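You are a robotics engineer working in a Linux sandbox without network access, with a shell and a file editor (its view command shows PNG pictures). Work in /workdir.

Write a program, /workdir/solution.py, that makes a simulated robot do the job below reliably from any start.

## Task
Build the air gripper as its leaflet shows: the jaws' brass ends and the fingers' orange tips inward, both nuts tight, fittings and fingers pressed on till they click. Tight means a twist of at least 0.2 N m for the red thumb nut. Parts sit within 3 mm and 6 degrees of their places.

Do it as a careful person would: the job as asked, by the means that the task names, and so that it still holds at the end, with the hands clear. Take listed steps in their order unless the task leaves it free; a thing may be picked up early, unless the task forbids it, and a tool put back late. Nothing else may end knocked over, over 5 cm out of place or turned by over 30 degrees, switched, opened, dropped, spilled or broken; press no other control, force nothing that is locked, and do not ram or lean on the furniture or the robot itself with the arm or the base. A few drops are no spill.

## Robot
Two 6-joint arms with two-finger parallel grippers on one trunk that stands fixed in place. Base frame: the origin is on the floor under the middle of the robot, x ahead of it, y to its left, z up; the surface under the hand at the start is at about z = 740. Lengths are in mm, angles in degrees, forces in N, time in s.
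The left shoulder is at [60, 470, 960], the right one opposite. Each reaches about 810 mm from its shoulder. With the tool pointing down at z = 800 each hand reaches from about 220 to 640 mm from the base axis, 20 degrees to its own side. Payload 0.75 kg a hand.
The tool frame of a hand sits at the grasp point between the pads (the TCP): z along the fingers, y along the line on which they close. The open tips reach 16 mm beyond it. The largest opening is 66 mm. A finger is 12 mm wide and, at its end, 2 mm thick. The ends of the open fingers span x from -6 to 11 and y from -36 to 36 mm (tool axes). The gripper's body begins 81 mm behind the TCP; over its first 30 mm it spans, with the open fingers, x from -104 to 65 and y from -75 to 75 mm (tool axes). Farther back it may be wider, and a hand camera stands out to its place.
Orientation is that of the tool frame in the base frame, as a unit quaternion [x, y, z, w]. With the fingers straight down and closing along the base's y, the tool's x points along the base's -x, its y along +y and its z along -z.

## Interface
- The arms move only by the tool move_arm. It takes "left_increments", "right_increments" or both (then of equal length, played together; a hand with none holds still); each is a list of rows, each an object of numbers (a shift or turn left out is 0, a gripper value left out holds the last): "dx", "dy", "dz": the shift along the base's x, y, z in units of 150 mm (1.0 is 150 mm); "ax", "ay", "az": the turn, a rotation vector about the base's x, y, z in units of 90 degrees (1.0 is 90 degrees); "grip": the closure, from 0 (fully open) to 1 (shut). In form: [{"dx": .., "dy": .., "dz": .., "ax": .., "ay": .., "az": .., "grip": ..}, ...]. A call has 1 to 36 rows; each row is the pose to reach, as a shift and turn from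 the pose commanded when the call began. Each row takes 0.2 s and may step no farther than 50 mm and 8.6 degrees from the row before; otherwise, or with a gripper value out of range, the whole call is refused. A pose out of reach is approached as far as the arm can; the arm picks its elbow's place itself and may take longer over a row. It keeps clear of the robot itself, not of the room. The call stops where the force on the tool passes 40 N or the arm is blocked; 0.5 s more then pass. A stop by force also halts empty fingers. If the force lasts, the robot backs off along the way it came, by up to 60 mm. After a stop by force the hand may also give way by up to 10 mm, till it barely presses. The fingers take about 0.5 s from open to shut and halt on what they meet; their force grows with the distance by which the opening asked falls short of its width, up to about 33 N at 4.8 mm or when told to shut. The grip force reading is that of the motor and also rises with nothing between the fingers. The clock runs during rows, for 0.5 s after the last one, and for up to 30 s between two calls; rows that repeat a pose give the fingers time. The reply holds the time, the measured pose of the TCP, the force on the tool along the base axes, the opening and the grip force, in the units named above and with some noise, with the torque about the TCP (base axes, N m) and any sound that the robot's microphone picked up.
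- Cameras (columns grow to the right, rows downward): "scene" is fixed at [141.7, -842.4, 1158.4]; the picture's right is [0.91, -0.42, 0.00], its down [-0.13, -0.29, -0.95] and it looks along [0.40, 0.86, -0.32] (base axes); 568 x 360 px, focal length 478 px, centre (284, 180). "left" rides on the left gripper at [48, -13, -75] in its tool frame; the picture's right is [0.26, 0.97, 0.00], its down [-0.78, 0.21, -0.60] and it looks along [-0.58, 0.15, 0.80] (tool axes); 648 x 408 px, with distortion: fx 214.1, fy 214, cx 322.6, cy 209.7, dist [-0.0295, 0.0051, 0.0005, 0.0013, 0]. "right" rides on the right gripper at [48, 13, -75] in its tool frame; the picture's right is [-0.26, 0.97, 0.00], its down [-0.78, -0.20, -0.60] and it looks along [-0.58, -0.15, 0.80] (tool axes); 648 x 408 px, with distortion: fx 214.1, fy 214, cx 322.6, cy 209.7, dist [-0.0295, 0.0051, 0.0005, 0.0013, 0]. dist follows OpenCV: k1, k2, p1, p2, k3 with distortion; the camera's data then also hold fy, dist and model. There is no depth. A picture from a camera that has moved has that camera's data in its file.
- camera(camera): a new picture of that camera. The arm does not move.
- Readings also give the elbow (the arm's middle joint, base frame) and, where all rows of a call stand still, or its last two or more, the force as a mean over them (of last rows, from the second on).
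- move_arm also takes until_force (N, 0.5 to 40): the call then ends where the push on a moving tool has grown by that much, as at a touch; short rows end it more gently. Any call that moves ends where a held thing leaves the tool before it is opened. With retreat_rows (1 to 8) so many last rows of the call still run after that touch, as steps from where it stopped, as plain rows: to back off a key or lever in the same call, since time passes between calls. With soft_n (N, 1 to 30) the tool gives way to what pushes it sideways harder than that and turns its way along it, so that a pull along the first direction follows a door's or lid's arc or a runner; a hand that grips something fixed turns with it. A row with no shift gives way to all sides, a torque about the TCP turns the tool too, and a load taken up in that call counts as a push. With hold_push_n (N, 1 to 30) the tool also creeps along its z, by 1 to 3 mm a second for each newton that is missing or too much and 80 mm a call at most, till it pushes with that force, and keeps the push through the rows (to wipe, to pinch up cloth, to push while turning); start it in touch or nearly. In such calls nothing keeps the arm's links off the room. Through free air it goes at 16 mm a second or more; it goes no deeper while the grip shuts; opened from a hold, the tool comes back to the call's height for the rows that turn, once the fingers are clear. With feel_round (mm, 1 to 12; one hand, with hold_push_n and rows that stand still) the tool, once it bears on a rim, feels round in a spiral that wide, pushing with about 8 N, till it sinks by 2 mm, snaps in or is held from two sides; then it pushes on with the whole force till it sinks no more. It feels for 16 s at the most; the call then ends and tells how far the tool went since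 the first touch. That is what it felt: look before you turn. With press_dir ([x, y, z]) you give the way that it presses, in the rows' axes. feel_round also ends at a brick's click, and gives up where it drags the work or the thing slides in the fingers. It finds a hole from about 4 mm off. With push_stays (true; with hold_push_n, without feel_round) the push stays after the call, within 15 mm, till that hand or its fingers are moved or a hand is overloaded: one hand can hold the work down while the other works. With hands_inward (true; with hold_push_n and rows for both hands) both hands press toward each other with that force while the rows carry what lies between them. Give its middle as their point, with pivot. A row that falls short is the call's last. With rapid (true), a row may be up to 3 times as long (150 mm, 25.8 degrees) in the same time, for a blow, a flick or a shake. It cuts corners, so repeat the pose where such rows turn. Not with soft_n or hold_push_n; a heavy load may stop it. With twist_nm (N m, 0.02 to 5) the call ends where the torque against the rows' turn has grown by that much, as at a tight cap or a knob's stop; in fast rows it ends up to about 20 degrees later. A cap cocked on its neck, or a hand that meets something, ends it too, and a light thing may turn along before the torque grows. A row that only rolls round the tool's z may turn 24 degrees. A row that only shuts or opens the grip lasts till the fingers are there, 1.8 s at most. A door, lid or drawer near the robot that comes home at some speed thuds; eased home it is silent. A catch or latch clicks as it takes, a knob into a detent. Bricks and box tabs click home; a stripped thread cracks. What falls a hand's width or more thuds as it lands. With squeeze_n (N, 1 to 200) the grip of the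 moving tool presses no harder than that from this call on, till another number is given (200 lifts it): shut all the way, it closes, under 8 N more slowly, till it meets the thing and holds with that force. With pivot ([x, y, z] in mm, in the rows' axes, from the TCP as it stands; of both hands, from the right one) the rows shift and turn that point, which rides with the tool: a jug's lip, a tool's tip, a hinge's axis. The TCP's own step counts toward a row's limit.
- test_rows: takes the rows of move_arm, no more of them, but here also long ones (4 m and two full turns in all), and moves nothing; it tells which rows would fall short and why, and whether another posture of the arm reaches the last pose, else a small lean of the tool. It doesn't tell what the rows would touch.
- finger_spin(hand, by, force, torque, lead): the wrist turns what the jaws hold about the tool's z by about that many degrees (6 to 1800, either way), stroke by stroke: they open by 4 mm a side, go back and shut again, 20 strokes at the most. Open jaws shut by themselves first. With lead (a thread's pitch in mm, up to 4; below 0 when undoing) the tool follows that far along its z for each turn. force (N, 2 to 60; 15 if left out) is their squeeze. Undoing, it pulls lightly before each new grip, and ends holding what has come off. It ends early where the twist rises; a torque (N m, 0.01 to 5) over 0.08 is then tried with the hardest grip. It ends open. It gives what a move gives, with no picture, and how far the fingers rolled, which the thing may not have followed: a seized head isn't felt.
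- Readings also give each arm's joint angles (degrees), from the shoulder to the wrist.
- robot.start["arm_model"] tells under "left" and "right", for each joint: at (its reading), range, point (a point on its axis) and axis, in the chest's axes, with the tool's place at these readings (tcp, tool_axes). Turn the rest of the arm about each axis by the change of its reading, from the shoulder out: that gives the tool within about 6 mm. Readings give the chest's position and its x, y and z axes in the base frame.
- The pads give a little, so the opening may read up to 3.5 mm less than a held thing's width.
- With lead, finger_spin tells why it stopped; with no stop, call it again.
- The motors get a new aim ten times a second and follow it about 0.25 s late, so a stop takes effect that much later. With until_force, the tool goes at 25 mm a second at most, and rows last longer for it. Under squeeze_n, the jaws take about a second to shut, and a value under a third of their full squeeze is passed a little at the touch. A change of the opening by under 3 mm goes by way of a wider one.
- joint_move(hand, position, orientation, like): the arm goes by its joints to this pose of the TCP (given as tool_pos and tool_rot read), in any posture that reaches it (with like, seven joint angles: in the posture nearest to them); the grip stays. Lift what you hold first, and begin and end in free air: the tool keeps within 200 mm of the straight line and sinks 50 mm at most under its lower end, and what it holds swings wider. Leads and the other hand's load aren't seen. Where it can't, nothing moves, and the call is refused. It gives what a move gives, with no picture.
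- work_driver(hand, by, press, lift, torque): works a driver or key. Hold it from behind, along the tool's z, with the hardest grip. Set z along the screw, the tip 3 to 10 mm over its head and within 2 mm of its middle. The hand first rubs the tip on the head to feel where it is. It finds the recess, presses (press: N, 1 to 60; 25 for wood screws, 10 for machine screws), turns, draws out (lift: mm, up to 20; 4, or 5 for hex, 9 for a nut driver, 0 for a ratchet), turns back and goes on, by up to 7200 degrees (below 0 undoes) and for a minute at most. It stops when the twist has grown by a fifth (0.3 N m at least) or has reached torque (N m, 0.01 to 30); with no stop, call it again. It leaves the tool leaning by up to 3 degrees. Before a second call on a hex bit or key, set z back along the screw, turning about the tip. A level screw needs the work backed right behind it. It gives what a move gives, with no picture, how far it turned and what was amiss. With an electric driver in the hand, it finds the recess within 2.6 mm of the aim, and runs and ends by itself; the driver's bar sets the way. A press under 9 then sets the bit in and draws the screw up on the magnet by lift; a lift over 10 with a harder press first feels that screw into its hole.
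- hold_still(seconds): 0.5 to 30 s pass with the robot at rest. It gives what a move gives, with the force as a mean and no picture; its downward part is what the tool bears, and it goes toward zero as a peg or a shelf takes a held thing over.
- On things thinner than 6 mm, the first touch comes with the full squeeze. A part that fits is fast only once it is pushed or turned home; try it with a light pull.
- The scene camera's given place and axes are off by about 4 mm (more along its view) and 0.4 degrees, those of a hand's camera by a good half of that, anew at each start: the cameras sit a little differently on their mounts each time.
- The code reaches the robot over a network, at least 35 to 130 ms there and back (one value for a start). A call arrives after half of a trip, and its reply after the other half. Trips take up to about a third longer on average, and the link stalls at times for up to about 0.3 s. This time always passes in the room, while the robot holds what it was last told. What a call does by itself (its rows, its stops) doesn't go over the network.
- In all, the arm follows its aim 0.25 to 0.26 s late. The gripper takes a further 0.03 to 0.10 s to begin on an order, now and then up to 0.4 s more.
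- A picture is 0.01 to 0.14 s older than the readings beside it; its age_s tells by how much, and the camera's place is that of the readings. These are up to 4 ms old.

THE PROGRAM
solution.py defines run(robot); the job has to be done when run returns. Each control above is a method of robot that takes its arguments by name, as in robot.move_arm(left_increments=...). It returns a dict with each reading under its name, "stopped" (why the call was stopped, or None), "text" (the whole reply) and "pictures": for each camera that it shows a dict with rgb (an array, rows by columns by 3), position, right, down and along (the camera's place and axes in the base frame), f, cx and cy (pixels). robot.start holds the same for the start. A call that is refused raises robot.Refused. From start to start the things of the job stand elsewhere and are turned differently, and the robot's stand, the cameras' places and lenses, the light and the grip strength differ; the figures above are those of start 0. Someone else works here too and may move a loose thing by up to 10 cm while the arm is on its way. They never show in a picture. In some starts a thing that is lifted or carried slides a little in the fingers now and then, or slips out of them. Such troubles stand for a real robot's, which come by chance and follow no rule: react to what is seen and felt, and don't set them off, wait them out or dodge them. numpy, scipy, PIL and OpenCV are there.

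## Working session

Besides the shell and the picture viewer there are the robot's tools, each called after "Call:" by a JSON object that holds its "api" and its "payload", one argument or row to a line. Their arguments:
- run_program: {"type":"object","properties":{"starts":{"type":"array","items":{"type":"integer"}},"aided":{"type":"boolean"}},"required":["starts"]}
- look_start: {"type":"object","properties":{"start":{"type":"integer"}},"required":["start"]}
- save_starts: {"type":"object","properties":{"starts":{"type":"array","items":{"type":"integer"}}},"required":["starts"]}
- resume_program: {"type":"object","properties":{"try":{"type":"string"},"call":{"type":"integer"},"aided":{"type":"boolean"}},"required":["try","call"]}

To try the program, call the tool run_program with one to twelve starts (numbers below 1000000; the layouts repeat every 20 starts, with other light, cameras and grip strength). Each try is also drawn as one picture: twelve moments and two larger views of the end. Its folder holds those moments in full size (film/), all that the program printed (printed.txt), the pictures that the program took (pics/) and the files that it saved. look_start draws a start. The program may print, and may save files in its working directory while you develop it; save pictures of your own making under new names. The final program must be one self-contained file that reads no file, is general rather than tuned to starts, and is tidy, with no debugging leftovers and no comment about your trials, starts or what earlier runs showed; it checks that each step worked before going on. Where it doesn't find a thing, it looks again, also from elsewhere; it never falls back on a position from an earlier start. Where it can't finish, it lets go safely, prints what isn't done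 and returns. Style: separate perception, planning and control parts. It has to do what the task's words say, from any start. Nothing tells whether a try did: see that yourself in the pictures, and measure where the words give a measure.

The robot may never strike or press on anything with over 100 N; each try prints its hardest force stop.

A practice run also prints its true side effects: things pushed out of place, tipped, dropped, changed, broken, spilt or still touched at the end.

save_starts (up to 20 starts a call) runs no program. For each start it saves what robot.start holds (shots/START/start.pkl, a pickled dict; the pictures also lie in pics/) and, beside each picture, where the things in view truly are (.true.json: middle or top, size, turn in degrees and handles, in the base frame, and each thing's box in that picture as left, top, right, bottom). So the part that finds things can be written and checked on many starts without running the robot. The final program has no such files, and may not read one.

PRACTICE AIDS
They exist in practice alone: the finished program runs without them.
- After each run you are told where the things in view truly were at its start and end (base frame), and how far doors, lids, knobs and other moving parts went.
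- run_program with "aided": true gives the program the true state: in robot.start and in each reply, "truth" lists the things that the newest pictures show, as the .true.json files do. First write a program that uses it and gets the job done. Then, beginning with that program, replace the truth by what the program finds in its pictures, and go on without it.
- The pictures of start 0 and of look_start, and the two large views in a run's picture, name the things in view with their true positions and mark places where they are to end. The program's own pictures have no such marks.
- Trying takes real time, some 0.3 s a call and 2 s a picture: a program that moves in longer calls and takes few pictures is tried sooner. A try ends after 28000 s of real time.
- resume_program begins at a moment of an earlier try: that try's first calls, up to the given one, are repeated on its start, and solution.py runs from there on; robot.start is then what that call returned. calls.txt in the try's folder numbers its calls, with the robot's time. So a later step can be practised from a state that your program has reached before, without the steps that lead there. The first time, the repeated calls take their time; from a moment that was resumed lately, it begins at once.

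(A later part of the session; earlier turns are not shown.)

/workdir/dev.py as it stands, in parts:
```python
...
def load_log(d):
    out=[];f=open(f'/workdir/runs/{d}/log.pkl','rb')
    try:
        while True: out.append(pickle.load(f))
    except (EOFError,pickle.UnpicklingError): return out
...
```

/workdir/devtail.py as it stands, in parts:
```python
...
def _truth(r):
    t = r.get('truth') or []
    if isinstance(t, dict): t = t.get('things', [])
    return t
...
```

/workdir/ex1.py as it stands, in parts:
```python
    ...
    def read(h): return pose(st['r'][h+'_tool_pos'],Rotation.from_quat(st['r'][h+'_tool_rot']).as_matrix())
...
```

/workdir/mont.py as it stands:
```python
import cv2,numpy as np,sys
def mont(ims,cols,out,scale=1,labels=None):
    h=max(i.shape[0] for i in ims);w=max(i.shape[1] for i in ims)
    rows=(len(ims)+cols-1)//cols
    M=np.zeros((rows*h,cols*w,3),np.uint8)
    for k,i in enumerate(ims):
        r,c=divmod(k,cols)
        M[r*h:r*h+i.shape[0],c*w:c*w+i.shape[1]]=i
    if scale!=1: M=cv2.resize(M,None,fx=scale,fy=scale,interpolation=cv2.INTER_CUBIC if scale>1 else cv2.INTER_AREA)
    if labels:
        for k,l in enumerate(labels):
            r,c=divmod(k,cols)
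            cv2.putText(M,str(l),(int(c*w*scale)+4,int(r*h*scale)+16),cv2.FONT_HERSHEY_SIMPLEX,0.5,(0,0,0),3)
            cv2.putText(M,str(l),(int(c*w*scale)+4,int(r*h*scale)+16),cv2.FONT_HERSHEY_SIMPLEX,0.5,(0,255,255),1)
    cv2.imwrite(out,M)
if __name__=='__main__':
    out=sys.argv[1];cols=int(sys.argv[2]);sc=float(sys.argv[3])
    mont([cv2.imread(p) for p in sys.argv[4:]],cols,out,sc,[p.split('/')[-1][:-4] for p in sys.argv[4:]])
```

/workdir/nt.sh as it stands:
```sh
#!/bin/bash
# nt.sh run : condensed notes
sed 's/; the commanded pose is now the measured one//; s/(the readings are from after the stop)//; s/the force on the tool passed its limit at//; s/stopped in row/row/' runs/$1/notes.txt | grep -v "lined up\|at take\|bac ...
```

```bash
cd /workdir; ./nt.sh 015_start109 | grep -v "in hand\|sunk to\|down, off\|closed\| turned" | cut -c1-170
```

```text
[10 30s] PLAN finger right lean 0 yaw -176 [ 400. -380.] 2
[12 35s]    sight finger 0.53  est-true [-4.4 -0.6 -0.1] z 740 tilt 0/0
[18 45s]    sight finger(held) 0.42  est-true [-5.5 -0.2  0.7] z 763 tilt 0/1
[21 52s] PLAN finger right lean 20 yaw -171 [ 380. -100.] 39
[23 56s]    sight finger 0.73  est-true [-3.1 -1.7 -0.1] z 740 tilt 0/0
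[29 67s]    sight finger(held) 0.73  est-true [-2.9  1.   1.1] z 764 tilt 2/2
[32 75s] PLAN fitting left lean 5 yaw 142 [310. -50.] 5
[35 84s]    sight fitting 0.55  est-true [-0.2 -0.5 -0.1] z 745 tilt 0/0
[41 94s]    sight fitting(held) 0.50  est-true [-2.5  1.7  0.2] z 755 tilt 0/0
[44 99s] PLAN fitting right lean 0 yaw -120 seat 1
[47 108s]    sight fitting 0.54  est-true [-2.4  1.8 -0.1] z 740 tilt 0/0
[52 115s]    sight fitting(held) 0.60  est-true [-2.2  1.9  0.1] z 762 tilt 1/0
[54 119s]    sight fitting(held) 0.63  est-true [-2.2 -0.4  0. ] z 793 tilt 1/1
[56 122s]    sight fitting(held) 0.64  est-true [-2.7 -0.3  0.3] z 788 tilt 1/0
[62 129s]    !! move_arm  heard: snap
[62 129s] pushed, off [-0.7  0.1 -0.1 -0.1  0.5 -0.2] [ 3.3  2.7 15.1]
[64 131s]    !! move_arm  heard: pop
[66 133s] rise fitting 0.63 [-0.1  0.   2.4 -0.2 -0.1  0. ]
[66 133s] SEATED fitting 2.4117577311768628
[66 133s] PLAN fitting left lean 5 yaw 142 [310. -50.] 6
[69 141s]    sight fitting 0.54  est-true [-1.2  0.4  0. ] z 745 tilt 0/0
[75 151s]    sight fitting(held) 0.60  est-true [-1.9  1.   0.2] z 751 tilt 1/1
[78 157s] PLAN fitting right lean 0 yaw -120 seat 1
[81 166s]    sight fitting 0.53  est-true [-2.2  0.8 -0.1] z 740 tilt 0/0
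[86 172s]    sight fitting(held) 0.62  est-true [-2.2  0.9  0.2] z 763 tilt 1/1
[88 176s]    sight fitting(held) 0.58  est-true [-3.8 -1.3  0.5] z 794 tilt 1/1
[90 178s]    sight fitting(held) 0.58  est-true [-3.6 -1.1  0.1] z 789 tilt 0/0
[94 184s]    !! move_arm  heard: snap
[97 187s] rise fitting 0.64 [-0.1  0.1  1.7  0.  -0.3 -0. ]
[97 187s] SEATED fitting 1.6806917004050774
[97 187s] PLAN sensor left lean 0 yaw 142 [310. -40.] 1
[100 195s]    sight sensor 0.63  est-true [-1.1 -1.4 -0.3] z 744 tilt 0/0
[106 205s]    sight sensor(held) 0.61  est-true [-3.   0.6 -0.5] z 750 tilt 1/1
[109 211s] PLAN sensor right lean 20 yaw -120 seat 33
[112 220s]    sight sensor 0.60  est-true [-2.5  0.3 -0.3] z 740 tilt 0/0
[117 226s]    sight sensor(held) 0.74  est-true [-2.2  1.1  0.1] z 761 tilt 0/1
[119 231s]    sight sensor(held) 0.62  est-true [-2.8 -1.  -0.4] z 795 tilt 2/1
[121 233s]    sight sensor(held) 0.60  est-true [-3.  -1.4 -1. ] z 794 tilt 1/0
[130 244s] rise sensor 0.67 [ 0.   0.1 -0.1  0.  -0.2  0. ]
[130 244s] SEATED sensor -0.12738147099173602
[130 244s] PLAN sensor left lean 0 yaw 142 [310. -40.] 1
[133 252s]    sight sensor 0.59  est-true [-0.8 -1.1 -0.5] z 744 tilt 0/0
[139 263s]    sight sensor(held) 0.59  est-true [-1.9  0.7 -0.2] z 753 tilt 1/1
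[142 270s] PLAN sensor right lean 0 yaw -120 seat 2
[145 278s]    sight sensor 0.59  est-true [-2.5  0.1 -0.3] z 740 tilt 0/0
[150 284s]    sight sensor(held) 0.64  est-true [-1.9  0.5 -0.6] z 762 tilt 1/1
[152 289s]    sight sensor(held) 0.63  est-true [-4.5 -1.3 -0.4] z 800 tilt 1/1
[154 291s]    sight sensor(held) 0.66  est-true [-4.7 -1.6 -0.2] z 792 tilt 0/0
[162 301s] rise sensor 0.73 [-0.3 -0.4  0.3 -0.  -0.3 -0. ]
[162 301s] SEATED sensor 0.30031724233163004
[162 301s] PLAN piston left lean 15 yaw 142 [310. -40.] 23
[165 310s]    sight piston 0.53  est-true [-1.4 -2.5  0.2] z 756 tilt 0/0
[171 321s]    sight piston(held) 0.48  est-true [-1.4 -1.1  0.2] z 759 tilt 1/2
[174 328s] PLAN piston right lean 4 yaw -120 seat 12
[177 336s]    sight piston 0.59  est-true [-2.1  0.7  0.4] z 740 tilt 0/0
[182 342s]    sight piston(held) 0.58  est-true [-2.6  0.4 -0. ] z 761 tilt 0/1
[184 347s]    sight piston(held) 0.58  est-true [-2.8 -1.7 -0.4] z 810 tilt 0/0
[186 349s]    sight piston(held) 0.58  est-true [-3.3 -2.1  0.2] z 805 tilt 0/0
[194 359s] rise piston 0.62 [ 0.1 -0.1  0.8  0.2  0.2 -0. ]
[194 359s] SEATED piston 0.7895942263576217
[194 359s] PLAN guide right lean 0 yaw -75 seat 15
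[196 365s]    sight guide 0.63  est-true [-4.9 -0.4  0.1] z 740 tilt 0/0
[201 373s]    sight guide(held) 0.57  est-true [-5.1  0.3 -0.4] z 760 tilt 0/0
[203 378s]    sight guide(held) 0.61  est-true [-3.3 -1.9 -1.3] z 831 tilt 2/1
[205 381s]    sight guide(held) 0.62  est-true [-2.8 -1.5 -1. ] z 836 tilt 1/0
[212 393s] STIRRED [ 0.5  0.5  0.6 -0.6  0.2  0.1] [10.1  8.8 -5. ]
[216 396s] rise guide 0.55 [-0.6 -0.1 -0.7  0.3 -0.1  0. ]
[216 396s] SEATED guide -0.7056868976320629
[216 396s] PLAN jaw right lean 12 yaw 100 seat 23
[217 405s]    ?? NEW PLACE locating dowel [648.0, -537.0, 761.0] yaw -90.0 tilt 0 [744.0, 778.0]
[219 407s]    sight jaw 0.52  est-true [-5.1 -2.5  0.2] z 740 tilt 0/0
[224 413s]    sight jaw(held) 0.54  est-true [-5.5 -2.8  0.2] z 761 tilt 0/0
[227 423s]    sight jaw(held) 0.46  est-true [-3.6 -1.5 -0.2] z 827 tilt 3/3
[229 425s]    sight jaw(held) 0.48  est-true [-3.1 -1.2 -1.1] z 822 tilt 1/0
[237 435s] rise jaw 0.51 [ 0.1  0.1 -1.   0.3  0.4 -0.2]
[237 435s] SEATED jaw -1.0191256526644565
[237 435s] PLAN jaw right lean 35 yaw -164 [ 400. -240.] 57
[239 441s]    sight jaw 0.50  est-true [-3.6 -3.1  0.1] z 740 tilt 0/0
[245 454s]    sight jaw(held) 0.56  est-true [-5.1 -0.2 -0.2] z 768 tilt 2/3
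[248 460s] PLAN jaw right lean 0 yaw -30 seat 10
[251 470s]    sight jaw 0.44  est-true [-5.1 -0.5  0.3] z 740 tilt 0/0
[256 477s]    sight jaw(held) 0.51  est-true [-5.1  0.2 -0.7] z 762 tilt 1/0
[258 486s]    sight jaw(held) 0.56  est-true [-2.7 -1.4 -0.7] z 821 tilt 3/3
[260 488s]    sight jaw(held) 0.55  est-true [-3.3 -1.1 -0.5] z 821 tilt 0/0
[267 497s] rise jaw 0.54 [ 0.2 -1.1  0.5 -0.   0.2  0.1]
[267 497s] SEATED jaw 0.46697362308384527
[267 497s] PLAN cover right lean 4 yaw -78 seat 18
[269 505s]    sight cover 0.57  est-true [-6.  -1.6  0.2] z 752 tilt 0/0
[274 512s]    sight cover(held) 0.56  est-true [-6.2 -2.1 -0.2] z 773 tilt 0/2
[276 518s]    sight cover(held) 0.57  est-true [-3.8 -1.3 -1.6] z 838 tilt 2/2
[278 521s]    sight cover(held) 0.55  est-true [-3.1 -1.1 -1.3] z 845 tilt 2/0
[288 533s] rise cover 0.64 [-0.   0.1 -0.6  0.  -0.2 -0.2]
[288 533s] SEATED cover -0.6277306624308494
[288 533s] PLAN nut right lean 24 yaw -128 seat 25
[290 540s]    sight nut 0.61  est-true [-1.9 -0.4  0.1] z 756 tilt 0/0
[295 546s]    sight nut(held) 0.61  est-true [-2.2 -0.8 -0.3] z 773 tilt 1/0
[297 550s]    sight nut(held) 0.62  est-true [-3.7 -1.1 -0. ] z 850 tilt 0/0
[299 554s]    sight nut(held) 0.53  est-true [-3.3 -0.8 -0.1] z 836 tilt 1/0
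[305 562s] rise nut 0.59 [ 0.   0.1  0.6 -0.3 -0.4 -0. ]
[305 562s] SEATED nut 0.6377610639640352
[340 731s]    !! move_arm row 8 (right hand): the torque grew by the amount asked
[354 744s] wrenched 0.15 0.23 0.16 0.09 0.06 0.17 0.28 0.31 0.34 0.43 0.45 0.42 [-10.4  -6.3   0.8] 23.7 [ 1.   0.3  2.3  2.  -0.  -3.3] (35, 832.0)
[362 754s] wrenched -0.02 0.15 0.41 0.44 0.50 [-5.1 -3.5 10.5] 24.3 [ 0.5  0.6 -3.9  0.9  0.  -7.4] (33, 832.0)
[365 757s] rise nut 0.54 [ 0.1 -0.1  0.9  0.1 -0.4  0. ]
[365 757s] TIGHT 2 0.9061487584098131 (33, 832.0)
[365 757s] PLAN nut right lean 28 yaw -127 seat 38
[367 762s]    sight nut 0.63  est-true [-2.2 -0.9  0. ] z 756 tilt 0/0
[372 768s]    sight nut(held) 0.65  est-true [-1.9 -1.5 -0.8] z 776 tilt 0/0
[374 772s]    sight nut(held) 0.65  est-true [-2.7 -1.4 -0.1] z 849 tilt 1/1
[376 775s]    sight nut(held) 0.64  est-true [-3.3 -0.7  0.1] z 834 tilt 0/0
[382 784s] rise nut 0.57 [ 0.3  0.1  0.  -0.5 -0.4 -0. ]
[382 784s] SEATED nut 2.1414959519461263e-05
[425 982s]    !! move_arm row 2 (right hand): the torque grew by the amount asked
[439 995s] wrenched 0.23 0.20 0.15 0.08 0.03 0.04 0.27 0.35 0.34 0.37 0.28 0.05 [-16. -16.   5.] 24.5 [ 3.1  0.7  1.7  1.9  0.3 -1.1] (50, 832.0)
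[454 1010s] wrenched 0.22 0.33 0.27 0.17 0.18 0.11 0.01 0.17 0.28 0.30 0.23 0.18 [-11.8 -13.3   0.1] 24.9 [-0.5 -0.3 -0.2  1.8  0.5 -1.8] (48, 832.0)
[457 1013s] rise nut 0.59 [ 0.2  0.2  0.5  0.  -0.5 -0. ]
[457 1013s] TIGHT 2 0.48677573507518446 (48, 832.0)
[457 1013s] PLAN finger right lean 12 yaw 151 seat 25
[459 1020s]    sight finger 0.65  est-true [-3.6 -0.4  0. ] z 740 tilt 0/0
[464 1028s]    sight finger(held) 0.54  est-true [-3.  -0.2 -0.1] z 762 tilt 0/0
[466 1036s]    sight finger(held) 0.56  est-true [-2.6 -1.8 -0.8] z 840 tilt 4/4
[468 1039s]    sight finger(held) 0.58  est-true [-3.1 -0.8 -0.8] z 845 tilt 1/0
[472 1045s]    !! move_arm  heard: snap
[475 1048s] rise finger 0.54 [-0.3  0.4  0.2  0.3  0.2  0.1]
[475 1048s] SEATED finger 0.16485274872275113
[475 1048s] PLAN finger right lean 0 yaw 91 seat 10
[478 1058s]    sight finger 0.50  est-true [-6.2 -1.4  0.2] z 740 tilt 0/0
[483 1066s]    sight finger(held) 0.44  est-true [-6.2 -0.4  0.2] z 762 tilt 0/1
[486 1075s]    sight finger(held) 0.51  est-true [-3.1 -1.  -0.6] z 833 tilt 3/3
[488 1078s]    sight finger(held) 0.58  est-true [-3.1 -0.4 -0.2] z 848 tilt 1/1
[492 1088s] STIRRED [-1.1 -0.8 -1.6  0.1  0.3 -0. ] [14.9 12.9  0.3]
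[494 1090s]    !! move_arm  heard: snap
[497 1092s] rise finger 0.56 [ 0.3  0.3 -0.  -0.5  0.2  0. ]
[497 1092s] SEATED finger -0.015505904432757234
[498 1098s] END real 2818 cpu 173
```

```bash
cd /workdir; cat > lg.py <<'E'
exec(open('/workdir/dev.py').read())
run=sys.argv[1];a,b=int(sys.argv[2]),int(sys.argv[3]);name=sys.argv[4] if len(sys.argv)>4 else None
for l in load_log(run)[1:]:
    if a<=l[3]<=b:
        n,kw,r,c=l;side='left' if 'left_increments' in kw else 'right';rows=kw.get(side+'_increments',[{}]);e=rows[-1]
        tr=[(t['centre'],t['tilt']) for t in _truth(r) if name and name in t['name']]
        print(c,side[0],len(rows),np.array([e.get(k,0)*150 for k in('dx','dy','dz')]),'g%.2f'%e.get('grip',-1),'pos',r[side+'_tool_pos'],'F',r[side+'_ft_force'],'w',r[side+'_grip_width'],r.get('heard',''),r['stopped'] or '',tr)
E
python3 lg.py 015_start109 57 66 fitting; python3 lg.py 015_start109 91 97 fitting;  grep "sunk\|pushed\|lined" runs/015_start109/notes.txt | sed -n 1,22p; grep -h "!!" runs/015_start1{01,19}/notes.txt | cut -c1-150
```

```text
57 r 2 [ 5.  -0.9  0.3] g1.00 pos [484.8, -87.4, 817.5] F [0.3, -0.3, 1.0] w 12.2   [([450.0, 116.0, 761.0], 0), ([483.0, -94.0, 802.0], 0)]
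58 r 1 [-6.2 -0.8 -3.3] g1.00 pos [482.2, -88.1, 815.8] F [1.7, 2.1, 2.3] w 12.2   [([450.0, 116.0, 761.0], 0), ([481.0, -95.0, 800.0], 1)]
59 r 3 [ 2.1 -0.  -7.9] g1.00 pos [483.5, -87.8, 810.1] F [-0.1, 0.3, 3.3] w 12.2   [([450.0, 116.0, 761.0], 0), ([482.0, -95.0, 794.0], 0)]
60 r 2 [-0.1 -0.  -4.5] g1.00 pos [483.2, -87.8, 805.5] F [5.6, 3.6, 3.0] w 12.2   [([450.0, 116.0, 761.0], 0), ([482.0, -95.0, 790.0], 0)]
61 r 2 [-0.1 -0.  -4.5] g1.00 pos [483.1, -88.0, 803.9] F [-1.7, -1.4, 5.2] w 12.2   [([450.0, 116.0, 761.0], 0), ([482.0, -95.0, 788.0], 0)]
62 r 3 [-0.1 -0.  -6. ] g1.00 pos [483.8, -87.6, 802.7] F [3.3, 2.7, 15.1] w 12.2 snap  [([450.0, 116.0, 761.0], 0), ([482.0, -95.0, 787.0], 0)]
63 r 1 [ 5.8  5.4 27.1] g1.00 pos [483.4, -87.8, 803.1] F [-5.7, -4.5, -8.9] w 12.2   [([450.0, 116.0, 761.0], 0), ([482.0, -95.0, 787.0], 0)]
64 r 1 [0. 0. 0.] g0.67 pos [484.3, -86.9, 806.0] F [-1.3, -1.7, -3.2] w 22.1 pop  [([450.0, 116.0, 761.0], 0), ([482.0, -95.0, 788.0], 0)]
65 r 4 [-0.4 -0.5 23.9] g0.67 pos [483.7, -87.8, 823.3] F [1.5, 0.7, -6.0] w 22.1   [([450.0, 116.0, 761.0], 0), ([482.0, -95.0, 788.0], 0)]
91 r 2 [ 4.   0.  -0.6] g1.00 pos [485.2, -138.1, 817.4] F [-8.9, -6.8, 2.1] w 12.3   [([481.0, -145.0, 801.0], 1), ([482.0, -95.0, 788.0], 0)]
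92 r 4 [ -2.   -2.3 -12. ] g1.00 pos [486.2, -138.3, 808.8] F [1.5, 1.3, 2.8] w 12.3   [([482.0, -145.0, 793.0], 1), ([482.0, -95.0, 788.0], 0)]
93 r 2 [-0.1  0.  -4.5] g1.00 pos [485.9, -138.4, 804.2] F [1.8, 2.1, 3.8] w 12.3   [([482.0, -145.0, 788.0], 1), ([482.0, -95.0, 788.0], 0)]
94 r 2 [-0.1  0.  -4.5] g1.00 pos [485.8, -137.9, 803.0] F [-0.2, -0.4, 8.0] w 12.3 snap  [([482.0, -145.0, 787.0], 0), ([482.0, -95.0, 788.0], 0)]
95 r 1 [0. 0. 0.] g0.67 pos [485.1, -138.3, 799.1] F [-0.4, -0.6, 2.1] w 22.3   [([482.0, -145.0, 787.0], 0), ([482.0, -95.0, 788.0], 0)]
96 r 4 [ 6.1  4.2 45.1] g0.67 pos [487.6, -137.3, 825.2] F [5.7, 4.9, -4.1] w 22.3   [([482.0, -145.0, 787.0], 0), ([482.0, -95.0, 788.0], 0)]
[13 38s] lined up [ 0.5 -0.7  2.1  0.1 -0.3 -0.1]
[24 58s] lined up [ 1.1 -1.1  2.1 -0.1 -0.6 -0.3]
[36 86s] lined up [-0.6 -0.3  2.1 -0.  -0.1 -0.1]
[48 110s] lined up [-1.8  0.3  0.4  0.1  0.1  0.1]
[55 122s] lined up [ 1.7 -2.   1.2 -0.1 -0.2 -0.4]
[57 124s] lined up [-1.7 -0.3  0.1 -0.2  0.3  0.1]
[58 124s] lined up [ 0.9  0.3  0.7  0.  -0.2  0.1]
[59 126s] sunk to 6.0 [-0.4  0.1 -1.5 -0.1  0.2 -0.2] [-0.1  0.3  3.3]
[60 127s] sunk to 1.5 [-0.1  0.2 -1.4 -0.1  0.3 -0.1] [5.6 3.6 3. ]
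[61 128s] sunk to -3.0 [-0.   0.4 -4.3 -0.1  0.4 -0.2] [-1.7 -1.4  5.2]
[62 129s] pushed, off [-0.7  0.1 -0.1 -0.1  0.5 -0.2] [ 3.3  2.7 15.1]
[70 143s] lined up [-1.  -1.  -0.3 -0.1 -0.   0.4]
[82 168s] lined up [ 0.2  1.3  0.3  0.1  0.1 -0. ]
[89 178s] lined up [ 1.4 -2.   0.7 -0.1 -0.2  0.1]
[91 180s] lined up [ 0.4  0.1 -0.1  0.1 -0.2  0.1]
[92 182s] sunk to 6.0 [-0.7  0.5 -0.5 -0.3  0.2 -0.2] [1.5 1.3 2.8]
[93 183s] sunk to 1.5 [-0.4  0.6 -0.4 -0.3  0.1 -0.2] [1.8 2.1 3.8]
[94 184s] sunk to -3.0 [-0.3  0.2 -3.7 -0.3  0.2 -0.2] [-0.2 -0.4  8. ]
[101 197s] lined up [ 0.2 -1.2  2.  -0.3 -0.2 -0.1]
[113 222s] lined up [ 0.2  1.5  1.8 -0.1 -0.4  0.2]
[120 233s] lined up [-0.2 -1.1  0.2  0.1  0.1  0. ]
[122 235s] lined up [ 0.7 -1.9 -1.4 -0.4  0.2 -0.1]
[30 72s]    !! move_arm  heard: snap
[62 129s]    !! move_arm  heard: snap
[209 391s]    !! move_arm stopped in row 4 (right hand): the force on the tool passed its limit at 40 N (the readings are from after the stop); the co
[214 399s]    !! move_arm stopped in row 5 (right hand): the force on the tool passed its limit at 40 N (the readings are from after the stop); the co
[48 112s]    !! move_arm  heard: snap
[80 164s]    !! move_arm  heard: snap
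[334 684s]    !! move_arm stopped in row 12 (right hand): the torque grew by the amount asked; the commanded pose is now the measured one
[619 1142s]    !! move_arm  heard: snap
[637 1171s]    !! move_arm  heard: snap
```

```bash
cd /workdir; ./nt.sh 015_start119 | grep -v "in hand\|sunk to\|down, off\|closed\| turned\|sight.*0\.[4-9]\|  rise" | grep -v "] rise"| cut -c1-190; echo; ./nt.sh 015_start101 | grep -v "in hand\|sunk to\|down, off\|closed\| turned\|sight.*0\.[4-9]" | grep -v "] rise"| cut -c1-190; grep WORLD runs/015*/notes.txt
```

```text
[15 54s]    ?? NEW PLACE locating dowel [648.0, -537.0, 761.0] yaw -90.0 tilt 0 [744.0, 778.0]
[18 59s] PLAN fitting left lean 5 yaw 142 [330. -50.] 6
[26 78s]    ?? NEW PLACE steel shaft [480.0, -595.0, 760.0] yaw -90.0 tilt 0 [754.0, 766.0]
[30 83s] PLAN fitting right lean 0 yaw -120 seat 2
[48 112s]    !! move_arm  heard: snap
[51 114s] SEATED fitting 2.448057014976598
[51 114s] PLAN fitting left lean 5 yaw 142 [330. -50.] 6
[63 137s] PLAN fitting right lean 0 yaw -120 seat 1
[80 164s]    !! move_arm  heard: snap
[83 166s] SEATED fitting 2.3258694555604507
[83 166s] PLAN sensor left lean 5 yaw 142 [330. -50.] 6
[95 190s] PLAN sensor right lean 20 yaw -120 seat 40
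[110 218s] STIRRED [ 0.1 -1.  -3.1 -0.4  0.5 -0.1] [ 7.2  5.4 -3.1]
[112 223s] STIRRED [ 0.3 -0.1 -0.6 -0.2  0.  -0. ] [18.8 15.6 -3.1]
[117 228s] SEATED sensor -0.9088674590303754
[117 228s] PLAN sensor left lean 5 yaw 142 [330. -50.] 6
[129 252s] PLAN sensor right lean 0 yaw -120 seat 2
[148 282s] STIRRED [-0.3 -0.4 -2.2  0.1 -0.  -0.2] [11.6  5.3 -1. ]
[152 286s] SEATED sensor 2.059535124947047
[152 286s] PLAN piston left lean 5 yaw 142 [330. -50.] 6
[164 310s] PLAN piston right lean 4 yaw -120 seat 15
[180 339s] STIRRED [-1.2 -0.4 -2.9 -0.1  0.   0.3] [ 9.   7.2 -2.6]
[184 342s] SEATED piston 1.2075558814287888
[184 342s] PLAN guide right lean 4 yaw -48 seat 22
[205 375s] SEATED guide -0.6149663150849847
[205 375s] PLAN jaw right lean 8 yaw -99 seat 35
[216 392s]    sight jaw(held) 0.36  est-true [ 4.1  1.5 -1. ] z 821 tilt 1/0
[220 400s] STIRRED [ 0.4 -3.  -4.6 -0.2  0.2 -0.1] [10.1  7.4 -1.7]
[220 400s] SETBACK in deliver the jaw catches on its way in
[231 410s] SEATED jaw 1.690899748626066
[231 410s] PLAN jaw right lean 55 yaw 168 [ 400. -240.] 95
[236 422s]    ?? NEW PLACE gripper leaflet [777.0, -4.0, 873.0] yaw -98.0 tilt 0 [740.0, 1005.0]
[240 430s]    sight jaw(held) 0.38  est-true [2.7 1.  0.2] z 768 tilt 2/3
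[243 437s] PLAN jaw right lean 0 yaw -150 seat 7
[254 457s]    sight jaw(held) 0.31  est-true [ 4.   0.3 -1.4] z 822 tilt 0/1
[261 465s] SEATED jaw None
[261 465s] PLAN cover right lean 8 yaw -88 seat 23
[280 494s] SEATED cover -0.6833939704756631
[280 494s] PLAN nut right lean 20 yaw -113 seat 21
[299 523s] SEATED nut 0.08693096022386726
[334 684s]    !! move_arm row 12 (right hand): the torque grew by the amount asked
[348 697s] wrenched 0.15 0.14 0.12 0.09 0.09 0.21 0.29 0.27 0.38 0.24 0.24 0.11 [-3.7 -1.8  0.7] 24.3 [ 3.4  0.3  0.3  1.7 -0.2 -1. ] (12, 832.0)
[362 710s] wrenched 0.25 0.30 0.32 0.29 0.24 0.31 0.12 0.04 0.18 0.25 0.21 0.12 [-3.  -0.9  0.2] 24.5 [ 3.4  0.   0.   0.7 -0.3 -1. ] (10, 832.0)
[365 713s] TIGHT 2 0.22090876586287322 (10, 832.0)
[365 713s] PLAN nut right lean 20 yaw -128 seat 22
[382 739s] SEATED nut -0.09042726873792617
[445 954s] wrenched 0.14 0.18 0.19 0.11 0.12 0.10 -0.02 0.11 0.18 0.21 0.30 0.22 [-13.4 -14.    0.3] 24.9 [ 2.1  0.4 -0.   2.2  0.8 -1.7] (42, 832.0)
[459 968s] wrenched -0.00 0.09 0.14 0.24 0.14 0.18 0.07 0.02 -0.01 0.10 0.21 0.21 [-13.5 -13.8  -0.8] 24.6 [-0.7 -0.7 -0.1  1.9  0.7 -2. ] (40, 832.0)
[473 982s] wrenched 0.02 0.04 0.17 0.22 0.22 0.17 0.04 0.11 0.01 0.12 0.13 0.26 [-13.3 -12.6   0.8] 24.7 [-0.7 -0.8 -0.7  1.8  0.8 -1.9] (39, 832.0)
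[487 996s] wrenched 0.02 0.02 0.13 0.26 0.29 0.19 0.23 0.23 0.15 0.24 0.30 0.27 [-22.7 -20.7   4.9] 23.6 [ 6.4  1.8  0.7  3.  -0.7 -2.5] (37, 832.0)
[501 1010s] wrenched 0.04 0.01 0.05 0.20 0.27 0.20 0.16 0.10 0.03 0.00 0.06 0.26 [-9.3 -9.6  0.9] 24.7 [-0.4 -0.3 -0.6  1.7  0.7 -1.4] (36, 832.0)
[515 1024s] wrenched 0.14 0.03 0.05 0.16 0.27 0.32 0.17 0.10 0.09 0.01 0.08 0.20 [-14.4 -14.2  -0.5] 24.8 [ 0.7 -0.   0.8  2.   0.3 -1.9] (36, 832.0)
[529 1038s] wrenched 0.02 0.06 0.00 0.10 0.22 0.20 0.15 0.08 0.02 -0.01 0.01 0.18 [-16.  -14.7   1.6] 24.0 [ 0.7 -0.2 -0.5  1.9  0.5 -1.9] (35, 832.0)
[543 1052s] wrenched 0.11 0.10 -0.00 0.13 0.18 0.17 0.15 0.13 0.06 0.06 0.05 0.17 [-13.9 -12.9  -1.2] 24.5 [-1.7 -0.9 -0.2  2.2  0.8 -1.3] (35, 832.0)
[557 1066s] wrenched 0.07 0.08 0.03 0.15 0.20 0.21 0.19 0.09 0.11 0.02 0.01 0.19 [-13.1 -12.2   0.9] 24.4 [-0.3 -0.5 -1.5  1.7  0.9 -1.3] (34, 832.0)
[571 1080s] wrenched 0.07 0.05 0.05 0.09 0.17 0.25 0.19 0.10 0.07 0.01 0.03 0.09 [-14.2 -12.6   0.7] 24.4 [ 0.8 -0.2  0.2  1.8  0.8 -1.3] (34, 832.0)
[585 1094s] wrenched 0.08 0.08 0.02 0.09 0.20 0.34 0.11 0.14 0.13 0.04 0.03 0.09 [-13.7 -13.8  -0.4] 24.4 [ 0.7 -0.1  0.4  1.8  0.3 -1.2] (33, 832.0)
[599 1107s] wrenched 0.09 0.08 -0.00 0.10 0.22 0.33 0.28 0.07 0.09 0.09 0.07 0.11 [-13.5 -12.8  -0.1] 24.3 [ 1.  -0.1 -0.2  2.   0.6 -0.7] (33, 832.0)
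[602 1111s] TIGHT 2 0.09409267170917701 (33, 832.0)
[602 1111s] PLAN finger right lean 16 yaw -74 seat 29
[619 1142s]    !! move_arm  heard: snap
[622 1146s] SEATED finger -0.3797427496723458
[622 1146s] PLAN finger right lean 4 yaw -81 seat 13
[637 1171s]    !! move_arm  heard: snap
[640 1173s] SEATED finger 2.019497877167396
[641 1179s] END real 3253 cpu 181

[13 43s]    ?? NEW PLACE locating dowel [648.0, -537.0, 761.0] yaw -90.0 tilt 0 [744.0, 778.0]
[14 43s] PLAN fitting right lean 24 yaw -123 seat 33
[30 72s]    !! move_arm  heard: snap
[30 72s] pushed, off [-1.2 -0.3 -0.2 -0.2  0.1 -0. ] [-4.  -4.9 17.2]
[34 76s] SEATED fitting 1.3797935771183347
[34 76s] PLAN fitting left lean 5 yaw 132 [330. -50.] 6
[46 101s] PLAN fitting right lean 0 yaw -120 seat 1
[62 129s]    !! move_arm  heard: snap
[65 131s] SEATED fitting 1.790151970662123
[65 131s] PLAN sensor left lean 5 yaw 132 [330. -50.] 6
[77 155s] PLAN sensor right lean 16 yaw -120 seat 32
[99 190s] SEATED sensor -0.941713553212935
[99 190s] PLAN sensor left lean 5 yaw 147 [330. -50.] 6
[111 214s] PLAN sensor right lean 0 yaw -120 seat 2
[129 248s] STIRRED [-0.1  0.7 -3.1 -0.1  0.3 -0.4] [9.7 5.6 1.6]
[131 253s] STIRRED [-0.5 -0.8 -4.6 -0.3  0.5 -0.3] [-2.1  0.  -2.2]
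[134 255s] SEATED sensor 2.0783500998248883
[134 255s] PLAN piston left lean 5 yaw 132 [330. -50.] 7
[146 280s] PLAN piston right lean 4 yaw -120 seat 12
[165 310s] SEATED piston 0.972598655759839
[165 310s] PLAN guide right lean 0 yaw 123 seat 12
[188 348s] SEATED guide -0.4128431771208625
[188 348s] PLAN jaw right lean 8 yaw 114 seat 21
[197 372s]    sight jaw(held) 0.32  est-true [-3.  -5.8 -1. ] z 822 tilt 4/4
[199 375s]    sight jaw(held) 0.38  est-true [-2.9 -5.6 -1.1] z 828 tilt 1/0
[206 384s] SEATED jaw -0.09980730017582573
[206 384s] PLAN jaw right lean 45 yaw -88 [ 400. -240.] 105
[209 391s]    !! move_arm row 4 (right hand):  40 N 
[209 391s] SETBACK row 4 (right hand):  40 N 
[211 394s] PLAN jaw right lean 45 yaw -88 [ 400. -240.] 106
[214 399s]    !! move_arm row 5 (right hand):  40 N 
[214 399s] SETBACK row 5 (right hand):  40 N 
[216 401s] NOT FINISHED Unfinished('no jaw was found within reach')
[217 407s] END real 862 cpu 88
runs/015_start101/notes.txt:[14 43s] WORLD body [ 520 -126  740] -1 0.60; board [426 109 740] -3 0.44; leaflet [710 -82 740] -1 0.61; guide [ 387 -319  740] 33 0.47; cover [ 527 -379  752] 5 0.62; finger [ 734 -339  740] -178 0.57; finger [ 671 -238  740] 0 0.49; nut [363  57 756] -3 0.64; nut [423  54 756] -3 0.61; sensor [368 167 744] -3 0.60; sensor [428 164 744] -3 0.60; fitting [366 112 745] -3 0.59; fitting [426 110 745] -3 0.53; piston [486 107 756] -3 0.44; jaw [ 597 -311  740] 23 0.46; jaw [ 619 -138  740] -177 0.47
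runs/015_start109/notes.txt:[10 30s] WORLD body [ 521 -120  740] -0 0.71; board [508 109 740] -8 0.80; leaflet [ 718 -131  740] -2 0.80; guide [ 362 -244  740] 15 0.63; cover [ 502 -365  752] 12 0.66; finger [ 566 -263  740] -176 0.60; finger [ 617 -138  740] 9 0.67; nut [442  63 756] -8 0.68; nut [501  55 756] -8 0.63; sensor [456 172 744] -8 0.63; sensor [516 164 744] -8 0.60; fitting [449 117 745] -8 0.59; fitting [509 109 745] -8 0.59; piston [568 101 756] -8 0.54; jaw [ 585 -343  740] 9 0.54; jaw [ 678 -170  740] -163 0.51
runs/015_start119/notes.txt:[18 59s] WORLD body [ 528 -118  740] 0 0.44; board [436 120 740] -23 0.75; leaflet [680  16 740] -9 0.47; guide [ 320 -197  740] 43 0.59; cover [ 496 -368  752] 2 0.37; finger [ 575 -283  740] 9 0.65; finger [ 582 -369  740] -164 0.49; nut [359  93 756] -23 0.63; nut [414  70 756] -23 0.58; sensor [402 194 744] -23 0.62; sensor [457 171 744] -23 0.46; fitting [380 144 745] -23 0.55; fitting [436 120 745] -23 0.46; piston [491  97 756] -23 0.46; jaw [ 535 -237  740] 172 0.48; jaw [ 750 -267  740] -11 0.44
```

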